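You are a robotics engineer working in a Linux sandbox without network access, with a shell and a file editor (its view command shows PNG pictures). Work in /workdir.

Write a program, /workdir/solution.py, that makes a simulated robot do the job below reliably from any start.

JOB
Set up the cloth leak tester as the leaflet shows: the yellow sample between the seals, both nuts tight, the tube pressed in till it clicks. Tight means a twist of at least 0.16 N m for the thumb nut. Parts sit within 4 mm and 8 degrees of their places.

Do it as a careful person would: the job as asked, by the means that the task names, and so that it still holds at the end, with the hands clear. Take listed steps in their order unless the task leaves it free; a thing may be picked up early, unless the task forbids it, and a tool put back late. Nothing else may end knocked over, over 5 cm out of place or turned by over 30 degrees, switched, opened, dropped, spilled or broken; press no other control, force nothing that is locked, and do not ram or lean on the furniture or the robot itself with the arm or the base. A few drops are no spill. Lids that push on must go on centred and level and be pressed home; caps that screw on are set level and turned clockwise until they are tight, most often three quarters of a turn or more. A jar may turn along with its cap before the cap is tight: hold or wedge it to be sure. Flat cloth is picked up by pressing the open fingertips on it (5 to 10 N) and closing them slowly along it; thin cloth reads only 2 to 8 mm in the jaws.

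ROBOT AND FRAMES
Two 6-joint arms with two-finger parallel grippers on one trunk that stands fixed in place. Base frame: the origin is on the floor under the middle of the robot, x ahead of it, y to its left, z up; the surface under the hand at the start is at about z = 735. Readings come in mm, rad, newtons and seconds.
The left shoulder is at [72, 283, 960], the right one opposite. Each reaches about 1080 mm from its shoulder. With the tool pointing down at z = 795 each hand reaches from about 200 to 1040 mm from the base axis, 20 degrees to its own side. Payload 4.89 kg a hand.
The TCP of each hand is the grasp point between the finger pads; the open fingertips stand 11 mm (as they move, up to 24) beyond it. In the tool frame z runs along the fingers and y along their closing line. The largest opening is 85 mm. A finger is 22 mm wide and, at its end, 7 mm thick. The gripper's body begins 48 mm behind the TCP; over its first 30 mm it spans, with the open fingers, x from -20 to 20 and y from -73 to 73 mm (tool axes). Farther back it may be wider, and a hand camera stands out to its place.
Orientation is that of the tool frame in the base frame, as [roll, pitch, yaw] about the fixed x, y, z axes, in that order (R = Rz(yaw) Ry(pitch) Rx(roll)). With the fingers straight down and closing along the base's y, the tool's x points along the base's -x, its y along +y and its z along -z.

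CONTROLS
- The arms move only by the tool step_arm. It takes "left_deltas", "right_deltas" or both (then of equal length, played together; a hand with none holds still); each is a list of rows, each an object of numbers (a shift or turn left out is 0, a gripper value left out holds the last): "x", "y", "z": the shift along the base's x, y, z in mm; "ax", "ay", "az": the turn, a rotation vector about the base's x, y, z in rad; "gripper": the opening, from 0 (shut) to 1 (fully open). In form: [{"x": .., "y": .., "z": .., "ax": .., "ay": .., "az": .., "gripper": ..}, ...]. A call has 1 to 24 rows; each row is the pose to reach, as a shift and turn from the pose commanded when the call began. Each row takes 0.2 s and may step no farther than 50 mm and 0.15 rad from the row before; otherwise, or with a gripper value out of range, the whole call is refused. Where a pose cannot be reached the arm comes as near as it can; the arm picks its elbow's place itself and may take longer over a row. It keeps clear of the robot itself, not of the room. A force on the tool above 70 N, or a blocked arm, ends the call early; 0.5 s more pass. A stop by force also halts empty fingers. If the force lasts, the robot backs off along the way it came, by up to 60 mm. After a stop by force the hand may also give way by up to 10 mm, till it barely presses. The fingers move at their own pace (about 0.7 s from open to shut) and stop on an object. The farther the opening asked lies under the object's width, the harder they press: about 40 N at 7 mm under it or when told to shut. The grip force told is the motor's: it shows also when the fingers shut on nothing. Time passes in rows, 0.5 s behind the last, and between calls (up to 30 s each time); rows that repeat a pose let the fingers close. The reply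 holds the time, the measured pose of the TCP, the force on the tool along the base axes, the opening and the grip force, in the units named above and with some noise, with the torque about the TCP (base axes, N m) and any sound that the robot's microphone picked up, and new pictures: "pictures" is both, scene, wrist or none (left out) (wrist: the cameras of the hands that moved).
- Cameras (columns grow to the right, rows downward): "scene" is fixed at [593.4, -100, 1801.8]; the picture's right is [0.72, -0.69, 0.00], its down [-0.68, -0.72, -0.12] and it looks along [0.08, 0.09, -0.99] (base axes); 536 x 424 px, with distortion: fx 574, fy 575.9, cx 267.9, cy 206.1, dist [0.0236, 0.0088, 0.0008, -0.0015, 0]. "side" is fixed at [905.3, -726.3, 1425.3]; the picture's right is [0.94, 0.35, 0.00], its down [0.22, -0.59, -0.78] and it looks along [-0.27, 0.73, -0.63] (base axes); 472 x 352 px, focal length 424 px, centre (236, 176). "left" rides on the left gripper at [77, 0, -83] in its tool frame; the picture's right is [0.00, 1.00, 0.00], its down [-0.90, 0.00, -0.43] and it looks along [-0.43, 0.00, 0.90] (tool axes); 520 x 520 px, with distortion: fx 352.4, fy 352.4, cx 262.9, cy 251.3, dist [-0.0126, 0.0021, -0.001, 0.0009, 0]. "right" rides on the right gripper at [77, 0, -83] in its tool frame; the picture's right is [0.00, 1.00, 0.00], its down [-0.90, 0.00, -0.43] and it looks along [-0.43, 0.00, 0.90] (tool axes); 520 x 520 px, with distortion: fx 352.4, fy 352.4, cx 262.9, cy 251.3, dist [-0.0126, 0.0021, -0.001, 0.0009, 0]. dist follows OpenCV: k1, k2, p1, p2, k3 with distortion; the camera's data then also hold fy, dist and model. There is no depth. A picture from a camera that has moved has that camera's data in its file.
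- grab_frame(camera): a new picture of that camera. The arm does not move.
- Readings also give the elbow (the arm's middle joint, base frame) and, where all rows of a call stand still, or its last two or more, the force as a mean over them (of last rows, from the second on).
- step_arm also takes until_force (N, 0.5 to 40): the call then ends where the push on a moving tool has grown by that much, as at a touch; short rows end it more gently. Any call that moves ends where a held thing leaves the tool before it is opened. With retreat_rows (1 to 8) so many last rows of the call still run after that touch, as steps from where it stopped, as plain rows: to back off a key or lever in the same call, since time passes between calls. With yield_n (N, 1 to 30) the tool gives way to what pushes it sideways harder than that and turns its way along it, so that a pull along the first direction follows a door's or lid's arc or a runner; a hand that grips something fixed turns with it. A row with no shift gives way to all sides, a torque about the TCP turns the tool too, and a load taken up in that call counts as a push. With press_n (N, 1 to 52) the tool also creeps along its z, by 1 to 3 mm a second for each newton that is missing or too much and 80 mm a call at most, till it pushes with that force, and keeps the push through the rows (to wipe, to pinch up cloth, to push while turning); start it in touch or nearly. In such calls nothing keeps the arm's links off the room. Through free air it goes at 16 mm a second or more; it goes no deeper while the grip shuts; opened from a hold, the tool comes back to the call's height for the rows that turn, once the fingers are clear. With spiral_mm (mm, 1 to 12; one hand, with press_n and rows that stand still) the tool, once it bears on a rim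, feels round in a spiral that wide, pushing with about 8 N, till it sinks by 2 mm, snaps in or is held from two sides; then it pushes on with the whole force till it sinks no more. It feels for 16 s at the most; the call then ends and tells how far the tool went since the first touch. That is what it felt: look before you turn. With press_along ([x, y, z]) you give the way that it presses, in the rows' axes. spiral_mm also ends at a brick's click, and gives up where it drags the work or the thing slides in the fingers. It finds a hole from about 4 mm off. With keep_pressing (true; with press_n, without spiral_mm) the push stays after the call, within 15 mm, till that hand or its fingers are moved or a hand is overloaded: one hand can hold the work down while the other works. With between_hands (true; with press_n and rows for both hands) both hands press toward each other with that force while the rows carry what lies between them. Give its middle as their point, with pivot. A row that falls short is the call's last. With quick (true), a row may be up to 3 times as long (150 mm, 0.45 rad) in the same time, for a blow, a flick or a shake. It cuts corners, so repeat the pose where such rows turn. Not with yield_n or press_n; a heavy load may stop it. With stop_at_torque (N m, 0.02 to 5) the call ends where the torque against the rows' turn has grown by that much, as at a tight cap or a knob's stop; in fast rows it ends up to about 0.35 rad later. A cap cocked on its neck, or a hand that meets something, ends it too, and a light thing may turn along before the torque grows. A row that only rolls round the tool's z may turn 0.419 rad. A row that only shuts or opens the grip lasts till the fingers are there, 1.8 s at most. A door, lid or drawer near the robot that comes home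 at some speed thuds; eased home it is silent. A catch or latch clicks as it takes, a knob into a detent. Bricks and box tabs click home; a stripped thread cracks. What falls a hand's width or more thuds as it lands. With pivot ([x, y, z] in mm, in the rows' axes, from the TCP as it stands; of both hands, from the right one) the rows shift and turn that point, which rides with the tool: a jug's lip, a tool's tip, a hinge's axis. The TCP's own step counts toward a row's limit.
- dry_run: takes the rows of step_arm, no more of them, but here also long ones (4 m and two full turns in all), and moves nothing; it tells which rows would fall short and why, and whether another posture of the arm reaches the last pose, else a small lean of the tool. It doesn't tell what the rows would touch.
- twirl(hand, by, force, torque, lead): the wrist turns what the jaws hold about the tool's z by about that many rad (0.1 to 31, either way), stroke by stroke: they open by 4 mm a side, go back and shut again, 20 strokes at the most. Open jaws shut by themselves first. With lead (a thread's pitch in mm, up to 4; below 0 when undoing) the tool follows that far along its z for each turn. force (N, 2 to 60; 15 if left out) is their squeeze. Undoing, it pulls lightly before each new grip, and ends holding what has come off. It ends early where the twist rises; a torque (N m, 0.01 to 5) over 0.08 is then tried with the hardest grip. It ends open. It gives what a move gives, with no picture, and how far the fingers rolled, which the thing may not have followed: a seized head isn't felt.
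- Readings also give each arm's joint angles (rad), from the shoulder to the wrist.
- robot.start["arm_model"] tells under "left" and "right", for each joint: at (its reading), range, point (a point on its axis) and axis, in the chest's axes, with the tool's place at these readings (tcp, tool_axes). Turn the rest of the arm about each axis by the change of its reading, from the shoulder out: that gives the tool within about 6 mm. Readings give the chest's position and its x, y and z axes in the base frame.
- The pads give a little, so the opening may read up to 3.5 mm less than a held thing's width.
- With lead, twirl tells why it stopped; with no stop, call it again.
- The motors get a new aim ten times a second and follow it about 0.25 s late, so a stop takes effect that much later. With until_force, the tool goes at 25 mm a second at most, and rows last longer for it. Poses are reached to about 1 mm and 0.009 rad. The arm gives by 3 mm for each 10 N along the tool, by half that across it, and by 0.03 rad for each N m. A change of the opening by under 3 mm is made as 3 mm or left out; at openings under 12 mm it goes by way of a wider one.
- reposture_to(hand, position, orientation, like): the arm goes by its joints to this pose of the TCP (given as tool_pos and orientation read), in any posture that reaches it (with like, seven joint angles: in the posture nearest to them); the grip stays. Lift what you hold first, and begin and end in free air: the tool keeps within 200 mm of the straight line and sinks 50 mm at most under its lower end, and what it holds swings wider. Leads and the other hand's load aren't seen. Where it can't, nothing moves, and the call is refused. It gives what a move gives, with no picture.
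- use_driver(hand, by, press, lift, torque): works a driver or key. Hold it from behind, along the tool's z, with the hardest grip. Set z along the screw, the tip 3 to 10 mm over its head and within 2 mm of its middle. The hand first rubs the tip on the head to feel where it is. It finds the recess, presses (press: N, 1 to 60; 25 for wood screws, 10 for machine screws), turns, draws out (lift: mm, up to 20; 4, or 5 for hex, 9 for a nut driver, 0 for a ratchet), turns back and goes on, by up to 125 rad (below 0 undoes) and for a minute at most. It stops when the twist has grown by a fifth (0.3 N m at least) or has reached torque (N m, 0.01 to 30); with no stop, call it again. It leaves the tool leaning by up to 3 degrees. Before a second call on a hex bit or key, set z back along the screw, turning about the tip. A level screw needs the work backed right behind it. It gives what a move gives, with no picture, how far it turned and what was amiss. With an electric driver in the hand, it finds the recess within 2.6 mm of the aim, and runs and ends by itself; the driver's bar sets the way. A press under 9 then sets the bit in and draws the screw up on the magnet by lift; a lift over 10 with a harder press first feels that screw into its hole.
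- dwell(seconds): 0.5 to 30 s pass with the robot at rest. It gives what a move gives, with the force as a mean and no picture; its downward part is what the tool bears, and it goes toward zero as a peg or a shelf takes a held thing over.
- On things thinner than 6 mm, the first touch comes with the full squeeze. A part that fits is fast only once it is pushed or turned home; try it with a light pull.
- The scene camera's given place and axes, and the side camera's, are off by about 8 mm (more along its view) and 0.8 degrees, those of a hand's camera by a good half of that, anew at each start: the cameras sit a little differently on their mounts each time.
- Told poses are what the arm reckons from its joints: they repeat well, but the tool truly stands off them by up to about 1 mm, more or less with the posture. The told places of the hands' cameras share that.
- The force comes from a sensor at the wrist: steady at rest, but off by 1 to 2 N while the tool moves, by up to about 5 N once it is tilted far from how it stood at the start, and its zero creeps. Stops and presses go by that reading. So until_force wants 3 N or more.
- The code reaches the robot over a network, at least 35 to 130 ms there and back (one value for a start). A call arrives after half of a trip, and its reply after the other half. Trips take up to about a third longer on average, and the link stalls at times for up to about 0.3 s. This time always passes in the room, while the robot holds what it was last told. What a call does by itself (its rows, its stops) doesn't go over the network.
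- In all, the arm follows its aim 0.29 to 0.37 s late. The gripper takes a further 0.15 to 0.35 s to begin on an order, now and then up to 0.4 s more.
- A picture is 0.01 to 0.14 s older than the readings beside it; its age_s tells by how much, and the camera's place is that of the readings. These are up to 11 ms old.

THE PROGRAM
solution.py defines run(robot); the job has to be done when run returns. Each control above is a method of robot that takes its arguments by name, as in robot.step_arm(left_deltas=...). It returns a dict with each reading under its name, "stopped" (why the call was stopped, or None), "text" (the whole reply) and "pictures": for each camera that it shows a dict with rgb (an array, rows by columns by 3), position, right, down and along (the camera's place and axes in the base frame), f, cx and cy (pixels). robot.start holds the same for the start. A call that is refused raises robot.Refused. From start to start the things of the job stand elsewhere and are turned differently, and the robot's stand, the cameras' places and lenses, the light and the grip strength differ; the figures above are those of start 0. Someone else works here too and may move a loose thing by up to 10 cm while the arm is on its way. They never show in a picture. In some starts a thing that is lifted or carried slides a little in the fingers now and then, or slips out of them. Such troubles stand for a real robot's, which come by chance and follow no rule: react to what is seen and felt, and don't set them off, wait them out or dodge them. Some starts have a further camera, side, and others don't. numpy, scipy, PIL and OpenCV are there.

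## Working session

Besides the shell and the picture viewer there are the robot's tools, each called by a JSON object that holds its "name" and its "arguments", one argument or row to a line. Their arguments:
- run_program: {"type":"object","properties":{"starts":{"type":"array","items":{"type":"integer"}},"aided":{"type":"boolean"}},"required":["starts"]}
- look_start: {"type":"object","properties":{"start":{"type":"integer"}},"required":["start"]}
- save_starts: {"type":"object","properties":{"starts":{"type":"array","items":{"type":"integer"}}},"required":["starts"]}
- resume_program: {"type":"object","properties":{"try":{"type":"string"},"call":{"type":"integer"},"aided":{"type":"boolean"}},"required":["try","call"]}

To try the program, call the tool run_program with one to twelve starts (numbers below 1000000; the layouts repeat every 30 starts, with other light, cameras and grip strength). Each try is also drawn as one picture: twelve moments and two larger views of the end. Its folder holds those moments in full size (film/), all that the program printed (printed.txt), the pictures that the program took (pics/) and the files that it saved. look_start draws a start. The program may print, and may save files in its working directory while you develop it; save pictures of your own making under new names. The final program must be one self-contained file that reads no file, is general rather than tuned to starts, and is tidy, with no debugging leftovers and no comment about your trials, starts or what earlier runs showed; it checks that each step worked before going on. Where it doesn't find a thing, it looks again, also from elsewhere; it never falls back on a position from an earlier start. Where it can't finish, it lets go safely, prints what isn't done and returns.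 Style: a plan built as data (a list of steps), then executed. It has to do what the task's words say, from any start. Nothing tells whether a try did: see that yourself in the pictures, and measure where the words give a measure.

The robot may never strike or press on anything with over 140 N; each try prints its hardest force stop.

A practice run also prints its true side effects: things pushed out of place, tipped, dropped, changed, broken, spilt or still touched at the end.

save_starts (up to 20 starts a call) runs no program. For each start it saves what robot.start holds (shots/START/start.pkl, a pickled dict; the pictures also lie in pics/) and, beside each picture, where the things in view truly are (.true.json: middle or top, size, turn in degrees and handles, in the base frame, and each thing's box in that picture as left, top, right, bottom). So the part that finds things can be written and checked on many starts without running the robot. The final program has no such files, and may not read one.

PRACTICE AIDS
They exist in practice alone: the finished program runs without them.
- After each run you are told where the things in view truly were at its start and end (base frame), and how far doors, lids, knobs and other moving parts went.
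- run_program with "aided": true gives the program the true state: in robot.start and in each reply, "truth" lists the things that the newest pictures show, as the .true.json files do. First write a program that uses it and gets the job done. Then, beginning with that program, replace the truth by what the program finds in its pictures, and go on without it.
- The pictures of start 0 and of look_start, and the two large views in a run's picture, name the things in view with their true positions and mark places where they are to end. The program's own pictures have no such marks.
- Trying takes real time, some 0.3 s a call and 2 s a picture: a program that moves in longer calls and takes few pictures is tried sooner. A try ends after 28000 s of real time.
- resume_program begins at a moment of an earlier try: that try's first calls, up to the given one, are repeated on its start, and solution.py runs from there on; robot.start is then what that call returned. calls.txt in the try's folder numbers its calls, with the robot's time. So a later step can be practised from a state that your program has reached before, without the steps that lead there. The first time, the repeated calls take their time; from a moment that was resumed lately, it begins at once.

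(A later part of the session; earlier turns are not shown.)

View /workdir/runs/029_start262/film.png

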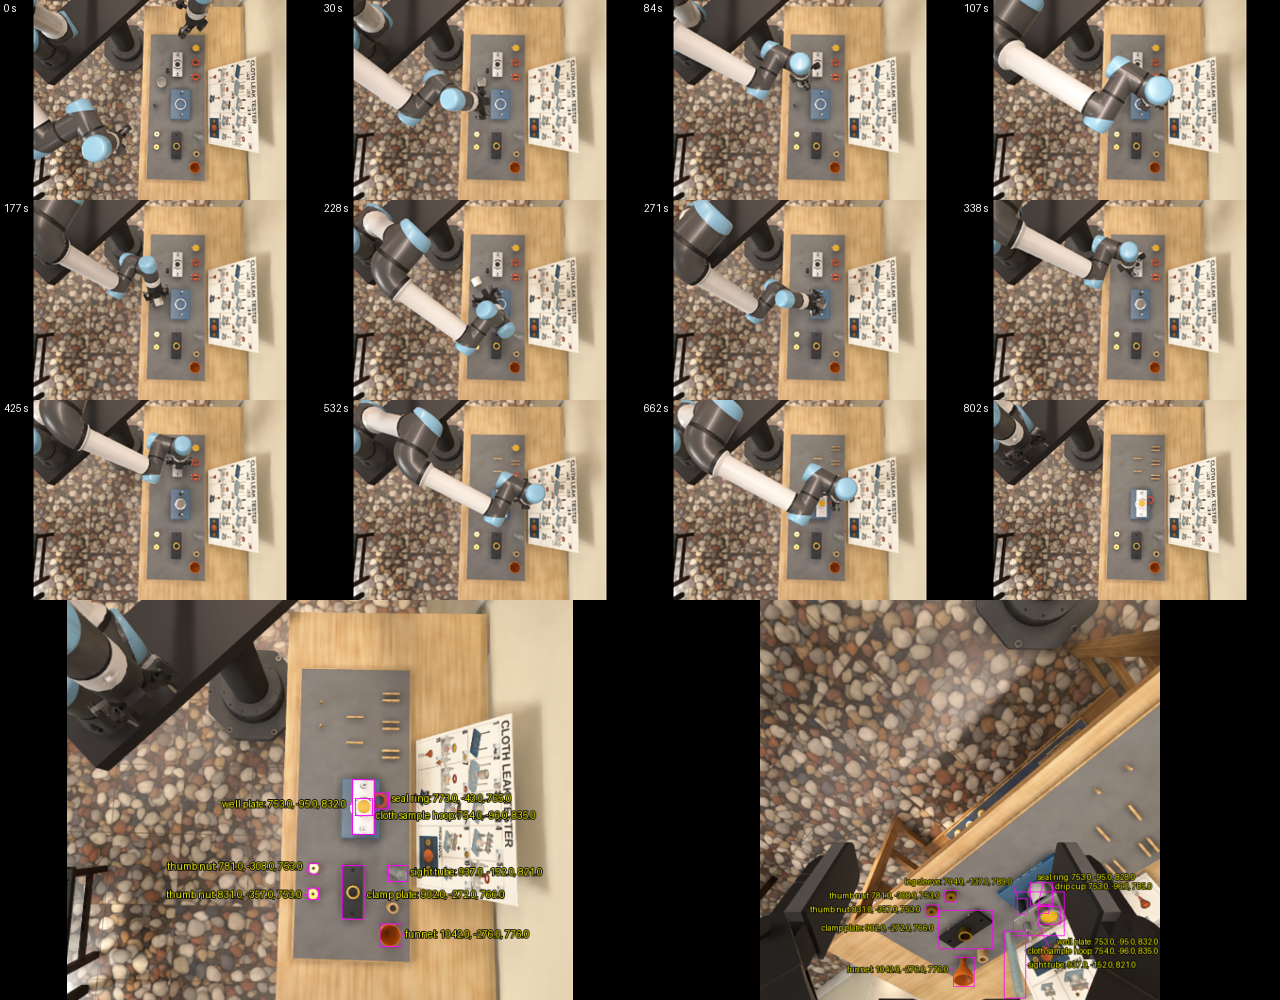

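View /workdir/runs/029_start263/film.png

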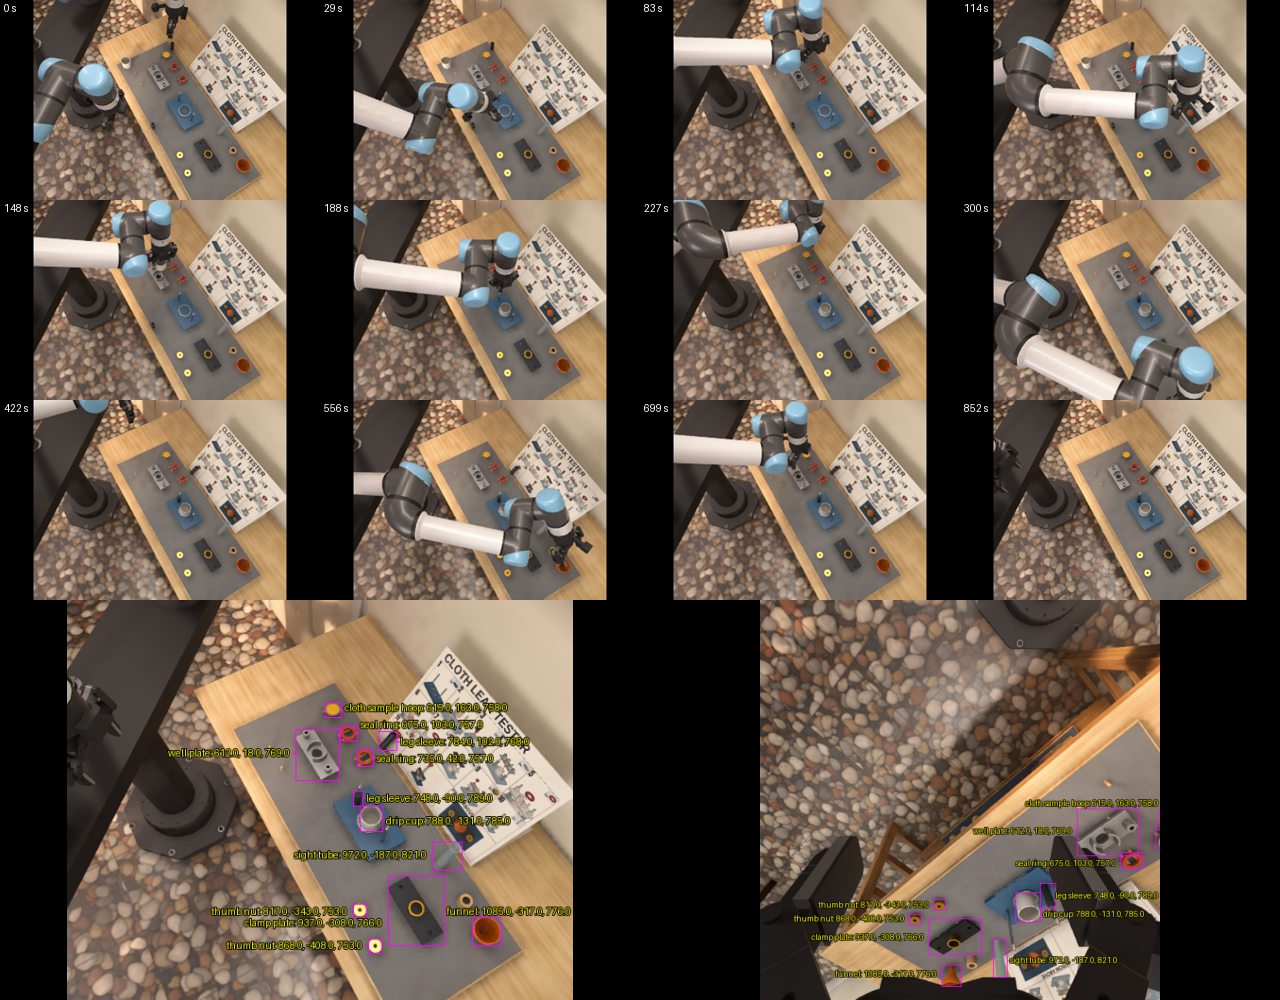

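```bash
cd /workdir && cp core.py solution.py && cat src/50_world.py && cat harness.py lg.sh ov.py
```

```text
# ------------------------------------------------------------------------- what is where, as known

# How far a pose may be off before it is fitted: three shifts and three turns.
RESTING = (4, 4, 0.6, 0.006, 0.006, 0.1)
LEANING = (5, 5, 5, 0.25, 0.25, 0.25)
SEATED = (1.5, 1.5, 1, 0.004, 0.004, 0.01)
STANDING = (1, 1, 0.5, 0.0005, 0.0005, 0.003)
FLANKED = (2, 2, 0.6, 0.004, 0.004, 0.03)
GRIPPED = (1, 0.3, 0.4, 0.004, 0.015, 0.004)
SLID = (2, 0.3, 2, 0.004, 0.05, 0.02)
TILTS = grid(span(0.6, 0.2), span(0.6, 0.2), [0])
# How a part may have moved in the fingers: not at all, a little, or much. Swings, slides, and the doubt after them.
SLIDES = [([0], [0], GRIPPED), (span(0.08, 0.008), span(6.4, 0.4), GRIPPED), (span(0.6, 0.05), span(16, 0.8), SLID)]


class World:
    """The furniture and the last seen poses of the base and the parts."""

    def __init__(self):
        self.board = np.eye(4)
        self.things = {}
        self.lost = {}      # where the parts that have gone astray were last known to be
        self.misses = []    # tool poses at which a grip has failed
        self.sounds = []

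    @property
    def base(self):
        return self.things["base"]

    def lose(self, thing):
        self.things.pop(thing.name, None)
        self.lost[thing.name] = thing.middle

    def others(self, name=None):
        return [thing for thing in self.things.values() if thing.name != name]

    def obstacles(self, name=None):
        fixtures = [Thing("furniture", FURNITURE, self.board), Thing("holders", HOLDERS, self.board),
                    Thing("leaflet", LEAFLET, self.board @ LEAFLET_ON_BOARD), Thing("trunk", TRUNK, np.eye(4))]
        return fixtures + self.others(name)

    def spot(self, x, y, z=0):
        return carry(self.board, [(x, y, z)])[0]

    def ground(self, points, name=None):
        """The height of the table, the board or the plate that lies under each of the points."""
        heights = np.full(len(points), self.board[2, 3] - BOARD_THICK)
        for thing in self.obstacles(name)[:1] + [thing for thing in self.others(name) if not thing.shape.round]:
            _, _, z, half_x, half_y, half_z = thing.shape.solids[0, :6]
            over = (np.abs(carry(inverse(thing.pose), points)[:, :2]) < (half_x, half_y)).all(1)
            heights[over] = np.maximum(heights[over], thing.pose[2, 3] + z + half_z)
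        return heights

    def unsunk(self, thing):
        """The thing, raised onto the board or the table if it was seen a little lower than they are."""
        furniture = self.obstacles()[0]
        depth = -furniture.distance(carry(thing.pose, thing.shape.hull)).min()
        return thing.at(shifted(thing.pose, np.clip(depth, 0, 3) * Z))

    def room(self, points, name=None):
        """How much bare board there is round each of the points, as seen from above."""
        local = carry(inverse(self.board), points) * (1, 1, 0) + 12 * Z
        to_edge = (BOARD_HALF + 25 - np.abs(local[..., :2])).min(-1)
        return np.min([to_edge] + [thing.distance(carry(self.board, local)) for thing in self.obstacles(name)[1:]], 0)

    def is_possible(self, thing, overlap=3.5):
        """Whether the thing would be over the table and clear of all else that is known."""
        furniture, _, *obstacles = self.obstacles(thing.name)
        points = np.vstack([carry(thing.pose, thing.shape.hull), thing.middle])
        under = np.r_[thing.middle[:2], self.board[2, 3] - 3 * BOARD_THICK]
        twins = [other for other in obstacles if other.shape is thing.shape]
        return (furniture.distance(under[None])[0] < -5
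                and not any(twin.is_near(thing.middle, thing.shape.half.min() / 2) for twin in twins)
                and all(other.distance(points).min() > -overlap for other in obstacles))

    def exposure(self, thing, views):
        """The largest share of the thing that a view shows against the table, and not against its own colour."""
        furniture, _, leaflet = self.obstacles()[:3]
        masks = [leaflet] + [other for other in self.others(thing.name) if other.shape.paint[0] == thing.shape.paint[0]]
        shares = [0]
        for view in views:
            points = view.paint(thing)
            if len(points):
                beyond = points + 400 * unit(points - view.eye)
                shares.append((view.shows(beyond, masks) & furniture.hides(beyond, view.eye)).mean())
        return max(shares)

    def refine(self, thing, views):
        """The thing fitted as it rests; or leaning on something, where that suits the pictures better."""
        others = self.others(thing.name)
        resting = seek(thing.settled, views, grid(span(7, 0.7), span(7, 0.7), [0]), RESTING, others)
        starts = [resting] if apart(thing.pose, thing.settled.pose)[1] < 0.02 else [resting, thing]
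        guesses = [fit(start, views, LEANING, others, reaches=(8, 6, 5, 4, 3, 2.5, 2, 2)) for start in starts]
        if best_of([resting, *guesses]).match < GOOD:
            shifts = grid(span(9, 1.5), span(9, 1.5), span(10, 2))
            guesses.append(seek(thing, views, shifts, LEANING, others, turns=TILTS))
        leaning = best_of(guesses)
        return leaning if leaning.match > resting.match + 0.07 else resting

    def rests(self, shape, tilts, turns):
        """Poses in which the shape rests at these tilts, with its middle over the origin."""
        for tilt, share in product(tilts, np.arange(turns) / turns):
            level = tilt in (0, PI)
            if share == 0 or not (level and shape.round):
                yaw = share * (PI if level or shape.reversible else 2 * PI)
                yield shape.grounded(self.board @ spun(Z, yaw) @ spun(Y, tilt))

    def search(self, name, shape, views, around=None, radius=0, any_way=False, shun=(), tile=60):
        """Looks for a thing all over the table, or round a point. Gives the best guess, if there is one."""
        middle = self.spot(0, 0) if around is None else around
        pitch = np.clip(1.5 * min(norm(view.eye - middle) / view.lens[0, 0] for view in views), 1, 2.2)
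        square = grid(*[np.arange(-tile / 2, tile / 2, pitch)] * 2, [0])
        tiles = [carry(self.board, spot + square) for spot in grid(span(600, tile), 80 + span(300, tile), [0])]
        if around is not None:
            tiles = [places[norm(places[:, :2] - around[:2]) < radius] for places in tiles]
        tiles = [np.c_[places[:, :2], self.ground(places, name)] for places in tiles if len(places)]
        guesses = []
        rests = self.rests(shape, (0,) + shape.fallen, 24) if any_way else self.rests(shape, [0], 1)
        for rest, lift, places in product(rests, (0, RAIL_HEIGHT) if shape.flat else (0,), tiles):
            thing = Thing(name, shape, shifted(rest, places[0] + lift * Z))
            score = scan(thing, views, places - places[0])
            guesses.append((score.max(), thing.at(shifted(thing.pose, places[score.argmax()] - places[0]))))
        chosen = []
        for score, thing in sorted(guesses, key=lambda guess: -guess[0])[:200]:
            rivals = sum(norm(other.middle - thing.middle) < 25 for other in chosen)
            is_new = rivals < 3 and all(norm(thing.middle - place) > 25 for place in shun)
            if (score > 0.12 and len(chosen) < 8 and is_new and self.is_possible(thing, 12 if shape.flat else 6)
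                    and self.exposure(thing, views) > 0.3):
                chosen.append(thing)
        chosen = list(filter(self.is_possible, (self.refine(thing, views) for thing in chosen)))
        for thing in chosen:
            thing.match *= min(1, self.exposure(thing, views) / 0.6)
            thing.match -= 0.1 * (thing.tilt > 3)       # overturned, it shows only some of its upright edges
        return best_of(chosen)

    def find(self, name, shape, views, around=None, radius=0, shun=()):
        """The best guess at the thing, upright or fallen, if there is one worth the name."""
        thing = self.search(name, shape, views, around, radius, shun=shun)
        if thing and thing.match < 0.8:
            thing = best_of([thing, self.search(name, shape, views, thing.middle, 45, True, shun)])
        if not thing or thing.match < SURE + 0.08:
            thing = best_of([thing, self.search(name, shape, views, around, radius, True, shun)])
        return thing if thing and thing.match > MAYBE else None

    def free_rests(self, thing, rest):
        """Poses in which the thing can be put down, resting so, on bare board in front of the tester."""
        spots = carry(self.board, grid(span(360, 30), np.arange(-120, 91, 30), [0]))
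        room = self.room(spots, thing.name) - norm(thing.shape.half)
        spots = spots[np.argsort(norm(spots - self.spot(0, -80)) - 12 * np.minimum(room, 45))[:3]]
        turned = spun(Z, np.radians(np.arange(0, 360, 30))) @ rest
        return np.concatenate([shifted(turned, spot) for spot in spots])

"""dev logging around the robot"""
import sys, pickle, re, time, json, traceback
import numpy as np
import core
from core import *
np.set_printoptions(suppress=True,linewidth=220,precision=2)
DROP={}; SEED=0
LOG=None; T0=time.time()
def log(*a):
    global LOG
    if LOG is None: LOG=open('log.txt','a')
    print(*a,file=LOG,flush=True)
STD=('t:','left_','right_','chest','right joints allow','left joints allow','stopped')
def short(t):
    return re.sub(r'; the commanded pose.*','',t).replace('stopped in ','').replace(' (right hand)','').replace('the force on the tool changed by as much as was asked','force')
class Spy:
    def __init__(s,robot):
        s.r=robot; s.start=robot.start; s.Refused=robot.Refused; s.last=robot.start; s.n=0; s.job=None; s.truth=robot.start.get('truth')
    def meddle(s,name,k):
        '''practice only: opens the fingers part way through a carry'''
        arm=s.job.arm
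        if not arm.load: s.left=None; return
        if name!='step_arm' or len(k)>1: return
        if s.__dict__.get('left') is None:
            rng=s.__dict__.setdefault('rng',np.random.default_rng(int(s.start['pictures']['scene']['rgb'].sum())+SEED))
            seen=s.__dict__.setdefault('seen',set()); n=arm.load.name
            p=DROP.get(n.split()[0],DROP.get('*',0)) if n not in seen else 0; seen.add(n)
            s.left=rng.uniform(40,340) if rng.random()<p else 1e9
        rows=k[arm.side+'_deltas']; P=np.array([[0,0,0]]+[[r[a] for a in 'xyz'] for r in rows]); gone=np.cumsum(norm(np.diff(P,axis=0)))
        if gone[-1]>s.left:
            i=int(np.searchsorted(gone,s.left)); del rows[i+2:]
            for r in rows[max(i-1,0):]: r['gripper']=min(arm.load.shape.grip[0]+12,85)/85
            rows+=[dict(rows[-1])]*min(2,24-len(rows))
            log('   DROP',arm.load.name,'at',board_xyz(s.job,arm.held.middle+P[min(i+1,len(P)-1)]))
        s.left-=gone[-1]
    def __getattr__(s,name):
        fn=getattr(s.r,name)
        def call(**k):
            s.n+=1
            if DROP: s.meddle(name,k)
            try: rep=fn(**k)
            except s.r.Refused as e:
                log(s.n,name,'REFUSED',e); raise
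            if rep.get('truth'): s.truth=rep['truth']
            if 'right_tool_pos' not in rep: log(s.n,name); return rep
            h='left' if 'left_deltas' in k or k.get('hand')=='left' else 'right'
            p0=np.array(s.last[h+'_tool_pos']); p=np.array(rep[h+'_tool_pos'])
            rows=k.get(h+'_deltas'); opt={a:b for a,b in k.items() if 'deltas' not in a}
            d=np.array([rows[-1][a] for a in 'xyz']) if rows else np.zeros(3)
            g=rows[-1].get('gripper') if rows else None
            extra=' | '.join(l for l in rep['text'].split('\n') if l and not l.startswith(STD+('stops so','hardest')))
            log(f"{s.n}{'L' if h=='left' else ''} t{rep['t']:.0f} w{time.time()-T0:.0f}",name if name!='step_arm' else f'{len(rows or [])}r',opt or '','' if g is None else f'g{g*85:.0f}','d',d.round(1),'err',(p-p0-d).round(1),'z',p[2],'F',np.array(rep[h+'_wrist_force']),'w',rep[h+'_width'],rep[h+'_grasp_force'],('STOP '+short(rep['stopped'])) if rep['stopped'] else '',extra[:400])
            s.last=rep
            return rep
        return call
def board_xyz(job,p): return carry(inverse(job.world.board),[p])[0].round(1)
def wrap(cls,name,after):
    old=getattr(cls,name)
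    def new(*a,**k):
        r=old(*a,**k); after(r,*a,**k); return r
    setattr(cls,name,new)
def install(robot):
    spy=Spy(robot); shots=[]
    def looked(v,arm):
        shots.append(1)
        pickle.dump(dict(pic=v.picture,pose=arm.pose,opening=arm.opening,mount=arm.mount.copy(),side=arm.side,mounts={a.side:(a.mount.copy(),a.is_calibrated) for a in (spy.job.arm,spy.job.idle)},lost=dict(arm.world.lost),board=arm.world.board.copy(),
            things={n:t.pose.copy() for n,t in arm.world.things.items() if t},load=arm.load and (arm.load.name,arm.load.pose.copy()),truth=spy.truth,seated={n:(PLAN.index(x[0]) if x[0] in PLAN else None,x[1]) for n,x in spy.job.seated.items()}),open(f'v{spy.n:03d}.pkl','wb'))
    wrap(Arm,'look',looked)
    oldfit=core.fit; depth=[0]
    def fit_(thing,views,doubt,*a,**k):
        r=oldfit(thing,views,doubt,*a,**k)
        caller=sys._getframe(1).f_code.co_name
        if caller in('<listcomp>','<genexpr>','seek'): caller=sys._getframe(2).f_code.co_name
        if caller not in('seek','refine','calibrate','follow','<listcomp>','sight_load'):
            Rt=spy.job.arm.pose[:3,:3]
            log(f'   fit[{caller}]',thing.name,'%.2f'%r.match,'tool d',((r.middle-thing.middle)@Rt).round(2),'deg',np.degrees(turn_of(r.pose[:3,:3]@thing.pose[:3,:3].T)@Rt).round(1))
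        return r
    core.fit=fit_
    for name in ('carry_out','locate','set_down','recover','look_closely','swap','survey','review'):
        def deco(old,name):
            def new(self,*a,**k):
                log('=====' if name=='carry_out' else '  --',name,*[getattr(x,'action','')+' '+x.part for x in a if hasattr(x,'part')]); return old(self,*a,**k)
            return new
        setattr(Job,name,deco(getattr(Job,name),name))
    wrap(Job,'get_bearings',lambda r,j,*a:log('board',j.world.board[:3,3],'mount',j.arm.mount[:3,3],' '.join(f'{n}:{t.match:.2f}' for n,t in j.world.things.items())))
    wrap(Job,'calibrate_camera',lambda r,j,*a:log('   calibrated',j.arm.side,j.arm.mount[:3,3],np.degrees(turn_of(j.arm.mount[:3,:3])),j.world.base.pose[:3,3]))
    wrap(Job,'plan_pick',lambda r,j,st:log('   pick',j.arm.side,'cost %.1f'%r.cost,'hand tilt %.0f'%np.degrees(angle_between(r.lane[0][:3,2],-Z)),'hold tilt %.0f'%np.degrees(angle_between(r.lane[0][:3,2],-r.pose[:3,2]))) if r.cost>0.9 else 0)
    wrap(Job,'follow',lambda r,j,n,v:log('   follow',n,'%.2f'%j.world.things[n].match,board_xyz(j,j.world.things[n].middle),'tilt %.0f'%np.degrees(j.world.things[n].tilt)))
    wrap(Job,'look_closely',lambda r,*a:log('   found',r and '%.2f %s tilt %.0f'%(r.match,board_xyz(a[0],r.middle),np.degrees(r.tilt))))
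    wrap(Job,'sight_seated',lambda r,j,s,v:log('   seated',s.part,'%.2f'%r.match,np.round(j.height(s,r),1)))
    wrap(Job,'lower',lambda r,j,*a:log('   lowered to',(inverse(j.world.base.pose)@j.arm.held.pose)[:3,3]))
    oldsl=Job.sight_load
    def sl(j,v):
        a=j.arm.held; oldsl(j,v); b=j.arm.held; Rt=j.arm.pose[:3,:3]
        log('   load',a.name,'%.2f'%agreement(b,[v],j.world.others(a.name)),'d',((b.middle-a.middle)@Rt).round(2),'deg',np.degrees(turn_of(b.pose[:3,:3]@a.pose[:3,:3].T)@Rt).round(1))
    Job.sight_load=sl
    oldinit=Job.__init__
    def init(self,robot): oldinit(self,robot); spy.job=self
    Job.__init__=init
    def say(*a): print(f't{spy.last["t"]:.0f}',*a); log('!!!',*a)
    core.print=say
    return spy

def restore(robot,path):
    """a job with the state saved at a look"""
    spy=install(robot); job=spy.job=Job(spy); d=pickle.load(open(path,'rb')); W=job.world
    if d.get('side')=='left': job.arm,job.idle=job.idle,job.arm
    for a in (job.arm,job.idle):
        if 'mounts' in d: a.mount[:],a.is_calibrated=d['mounts'][a.side]
    W.lost=d.get('lost',{}); job.arm.is_calibrated=True
    W.board[:]=d['board']; job.arm.mount[:]=d['mount']; shapes={s.part:s.shape for s in PLAN}; shapes['base']=BASE
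    for n,p in d['things'].items(): W.things[n]=Thing(n,shapes[n],p)
    job.seated={n:(PLAN[x[0]],x[1]) for n,x in d.get('seated',{}).items()}
    if d['load']: job.arm.load=Thing(d['load'][0],shapes[d['load'][0]],d['load'][1])
    return job
def resume(robot,run,call):
    import devutil
    if 'arm_model' not in robot.start:
        s=devutil.start(int(run.split('start')[1])); robot.start['arm_model']=s['arm_model']; robot.start.setdefault('chest position',s['chest position'])
    return restore(robot,f'/workdir/runs/{run}/v{call:03d}.pkl')
#!/bin/bash
# lg.sh run from-pattern to-pattern
sed -n "/$2/,/$3/p" runs/$1/log.txt | grep -E '=====|spiral|STOP|!!!|seated [a-z]|lowered|follow|heard|twirl|  -- (sw|set|rev|sur)|found|DROP|pick |fit.pick' | grep -v "===== carry" | sed -E 's/ w[0-9]+ / /; s/\{[^}]*\}//; s/ d \[[^]]*\]//; s/F \[[^]]*\]//; s/; trying again//; s/ +/ /g' | cut -c1-${4:-120}
"""overlay of the known things on saved looks: ov.py scale cols files (crop with env CROP=x0,y0,x1,y1)"""
import sys,os,pickle
from core import *
SH={s.part:s.shape for s in PLAN}; SH['base']=BASE
def load(f):
    d=pickle.load(open(f,'rb'))
    v=View(d['pic'],d['board'],d['mount'],d['pose'],Thing('f',finger_shape(d['opening']),d['pose']))
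    W=World(); W.board=d['board']; W.things={n:Thing(n,SH[n],p) for n,p in d['things'].items()}
    held=d['load'] and Thing(d['load'][0],SH[d['load'][0]],d['pose']@d['load'][1])
    return d,v,W,held
def overlay(v,things,k=1.5,label=''):
    im=cv2.resize(np.clip(v.image[:,:,::-1],0,255).astype(np.uint8),None,fx=k,fy=k,interpolation=cv2.INTER_CUBIC)
    for t in things:
        P,q,_=v.outline(t)
        for p in q[v.shows(P,[o for o in things if o is not t])]: cv2.circle(im,tuple(np.round((p+.5)*k-.5).astype(int)),0,(0,255,0),-1)
    if os.environ.get('CROP'):
        x0,y0,x1,y1=(int(int(a)*k) for a in os.environ['CROP'].split(',')); im=im[y0:y1,x0:x1].copy()
    cv2.putText(im,label,(3,14),0,.5,(0,255,255),1)
    return im
def sheet(ims,cols,out='v/a.png'):
    while len(ims)%cols: ims.append(0*ims[0])
    cv2.imwrite(out,np.vstack([np.hstack(ims[r:r+cols]) for r in range(0,len(ims),cols)]))
if __name__=='__main__':
    ims=[]
    for f in sys.argv[3:]:
        d,v,W,held=load(f)
        if held: W.things[held.name]=held
        ims.append(overlay(v,list(W.things.values()),float(sys.argv[1]),f[-8:-4]))
    sheet(ims,int(sys.argv[2]))
```

```bash
cd /workdir && sed -n '/DROP seal 2/,$p' runs/029_start262/log.txt | cut -c1-200 | head -60; echo; ./lg.sh 029_start263 'DROP sleeve 2' 'zzzz' | head -40
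```

```text
   DROP seal 2 at [-20.6  66.8 130.7]
214 t618 w751 11r  g56 d [-18.2 -89.8  80.5] err [-0.  -0.6  0.6] z 902.7 F [0.2 0.2 0.1] w 56.0 0.0  heard: thud
!!! Trouble: the seal 2 slipped out of the fingers
  -- recover
215 t619 w753 3r  g68 d [0. 0. 0.] err [0.  0.1 0.1] z 902.8 F [0.4 0.1 0. ] w 68.0 0.1  
216 t623 w755 16r   d [  0.   0. 125.] err [-0.4 -0.1 -0.4] z 1027.4 F [ 0.1  0.4 -0.2] w 68.0 0.1  
===== carry_out put seal 2
  -- locate put seal 2
  -- look_closely put seal 2
217 t627 w757 15r  g85 d [-45.3 -38.3 -26.5] err [0.4 0.6 0.1] z 1001.0 F [ 0.2 -0.4 -0.1] w 85.2 0.0  
218 t628 w759 1r {'pictures': 'wrist'}  d [0. 0. 0.] err [0. 0. 0.] z 1001.0 F [ 0.2 -0.2 -0.1] w 85.2 0.2  
219 t633 w762 19r  g85 d [62.2 27.9  6.8] err [-0.1 -0.3 -0. ] z 1007.8 F [-0.1  0.   0.5] w 85.2 0.1  
220 t634 w763 1r {'pictures': 'wrist'}  d [0. 0. 0.] err [0.  0.  0.1] z 1007.9 F [ 0.  -0.1  0.3] w 85.2 0.1  
221 t638 w766 17r  g85 d [-14.2  14.9   0. ] err [ 0.1 -0.5 -0.5] z 1007.4 F [ 0.  -0.3  0.1] w 85.2 0.0  
222 t642 w768 16r  g85 d [-12.5  12.6   0.4] err [-0.   0.3  0.3] z 1008.1 F [ 0.1 -0.2  0.5] w 85.2 0.0  
223 t643 w769 1r {'pictures': 'wrist'}  d [0. 0. 0.] err [0. 0. 0.] z 1008.1 F [ 0.2 -0.1  0.4] w 85.2 0.0  
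   fit[look_closely] seal 2 0.16 tool d [-0.42  0.03 -0.69] deg [ 0. -0.  0.]
   found 0.89 [-23.5  71.5  18. ] tilt 0
224 t648 w774 20r  g85 d [  16.5    5.6 -130.9] err [-0.5  0.2  0.1] z 877.3 F [-0.2 -0.4  0.5] w 85.2 0.2  
225 t649 w775 1r {'pictures': 'wrist'}  d [0. 0. 0.] err [0.  0.  0.2] z 877.5 F [ 0.  -0.3  0.4] w 85.2 0.1  
   follow seal 2 0.88 [-23.5  71.6  18.3] tilt 0
226 t655 w779 23r {'until_force': 8} g58 d [  0.6  -0.1 -91.9] err [ 0.5 -0.1 -0.2] z 785.4 F [0.  0.  0.4] w 58.0 0.1  
227 t656 w780 1r {'pictures': 'wrist'}  d [0. 0. 0.] err [ 0.   0.  -0.1] z 785.3 F [ 0.3 -0.1  0.3] w 58.0 0.1  
   fit[pick_up] seal 2 0.00 tool d [0. 0. 0.] deg [0. 0. 0.]
   fit[pick_up] seal 2 0.00 tool d [0. 0. 0.] deg [0. 0. 0.]
!!! Trouble: the seal 2 is not between the fingers
  -- recover
228 t658 w781 3r  g70 d [0. 0. 0.] err [0. 0. 0.] z 785.3 F [ 0.  -0.1  0.3] w 70.0 0.0  
229 t662 w784 16r   d [  0.   0. 125.] err [-0.8  0.  -0.3] z 910.0 F [ 0.1 -0.1  0.3] w 70.0 0.0  
===== carry_out put seal 2
230 t664 w785 4r  g85 d [  0.2   0.  -32.4] err [0.9 0.2 0.4] z 878.0 F [-0.2 -0.1  0.4] w 85.2 0.0  
231 t665 w786 1r {'pictures': 'wrist'}  d [0. 0. 0.] err [0. 0. 0.] z 878.0 F [-0.5 -0.1  0.4] w 85.2 0.1  
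   follow seal 2 0.87 [-23.4  71.6  18.4] tilt 0
232 t670 w790 23r {'until_force': 8} g58 d [ -0.7  -0.2 -92.4] err [-0.4  0.2  0.2] z 785.8 F [-0.1  0.1  0.9] w 58.0 0.0  
233 t671 w791 1r {'pictures': 'wrist'}  d [0. 0. 0.] err [-0.1 -0.1 -0.1] z 785.7 F [-0.4  0.   0.9] w 58.0 0.0  
   fit[pick_up] seal 2 0.00 tool d [0. 0. 0.] deg [0. 0. 0.]
   fit[pick_up] seal 2 0.00 tool d [0. 0. 0.] deg [0. 0. 0.]
!!! Trouble: the seal 2 is not between the fingers
  -- recover
234 t673 w793 3r  g70 d [0. 0. 0.] err [0. 0. 0.] z 785.7 F [-0.1  0.   1. ] w 70.0 0.0  
235 t677 w795 16r   d [  0.   0. 125.] err [-0.1 -0.4 -0.2] z 910.5 F [-0.1 -0.1  0.1] w 70.0 0.1  
===== carry_out put seal 2
236 t679 w796 4r  g85 d [  0.5   0.3 -32.9] err [ 0.3  0.1 -0. ] z 877.6 F [-0.1 -0.3  0.3] w 85.2 0.0  
237 t680 w798 1r {'pictures': 'wrist'}  d [0. 0. 0.] err [0.  0.1 0.3] z 877.9 F [ 0.  -0.1  0.5] w 85.2 0.1  
   follow seal 2 0.86 [-23.4  71.6  18.5] tilt 0
238 t686 w802 23r {'until_force': 8} g58 d [ -0.2  -0.2 -92.1] err [-0.1 -0.2 -0.4] z 785.4 F [-0.1 -0.1  0.3] w 58.0 0.1  
239 t687 w803 1r {'pictures': 'wrist'}  d [0. 0. 0.] err [0. 0. 0.] z 785.4 F [-0.2 -0.1  0.5] w 58.0 0.2  
   fit[pick_up] seal 2 0.00 tool d [0. 0. 0.] deg [0. 0. 0.]
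   fit[pick_up] seal 2 0.00 tool d [0. 0. 0.] deg [0. 0. 0.]
!!! Trouble: the seal 2 is not between the fingers
  -- recover
240 t688 w804 3r  g70 d [0. 0. 0.] err [0.  0.1 0. ] z 785.4 F [ 0.  -0.1  0.3] w 70.0 0.0  
241 t692 w807 16r   d [  0.   0. 125.] err [-0.3  0.2 -0.2] z 910.2 F [-0.1 -0.2  0. ] w 70.0 0.0  
===== carry_out put seal 2
   pick right cost 1.2 hand tilt 0 hold tilt 0
242 t694 w808 4r  g85 d [  0.3  -0.1 -32.4] err [ 0.5 -0.3  0.1] z 877.9 F [-0.2  0.   0.5] w 85.2 0.0  
243 t695 w809 1r {'pictures': 'wrist'}  d [0. 0. 0.] err [-0.1  0.   0. ] z 877.9 F [-0.1  0.   0.5] w 85.2 0.0  
   follow seal 2 0.86 [-23.4  71.6  18.6] tilt 0
   pick right cost 1.2 hand tilt 0 hold tilt 0
244 t701 w813 23r {'until_force': 8} g58 d [ -0.3   0.3 -92. ] err [-0.2  0.2  0.4] z 786.3 F [0.3 0.5 0.2] w 58.0 0.1  

 DROP sleeve 2 at [-150. 165.7 78. ]
!!! Trouble: the sleeve 2 slipped out of the fingers
 found 0.38 [-162.5 103.7 9.3] tilt 90
 -- survey
 -- survey
 -- survey
!!! Trouble: the sleeve 2 is nowhere to be seen
 found 0.36 [-162.2 103.7 9.3] tilt 90
 -- survey
 found None
 found 0.41 [273.9 20.1 11.2] tilt 90
 -- survey
 -- survey
!!! Trouble: the sleeve 2 is nowhere to be seen
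 found 0.43 [-162.5 102. 7.5] tilt 82
 -- survey
 found 0.31 [-233.4 -0.9 14.1] tilt 88
 found None
 -- survey
 -- survey
!!! Trouble: the sleeve 2 is nowhere to be seen
!!! Not done: put the sleeve 2, put the well plate, put the seal 1, put the hoop, put the seal 2, put the clamp plate, p
```

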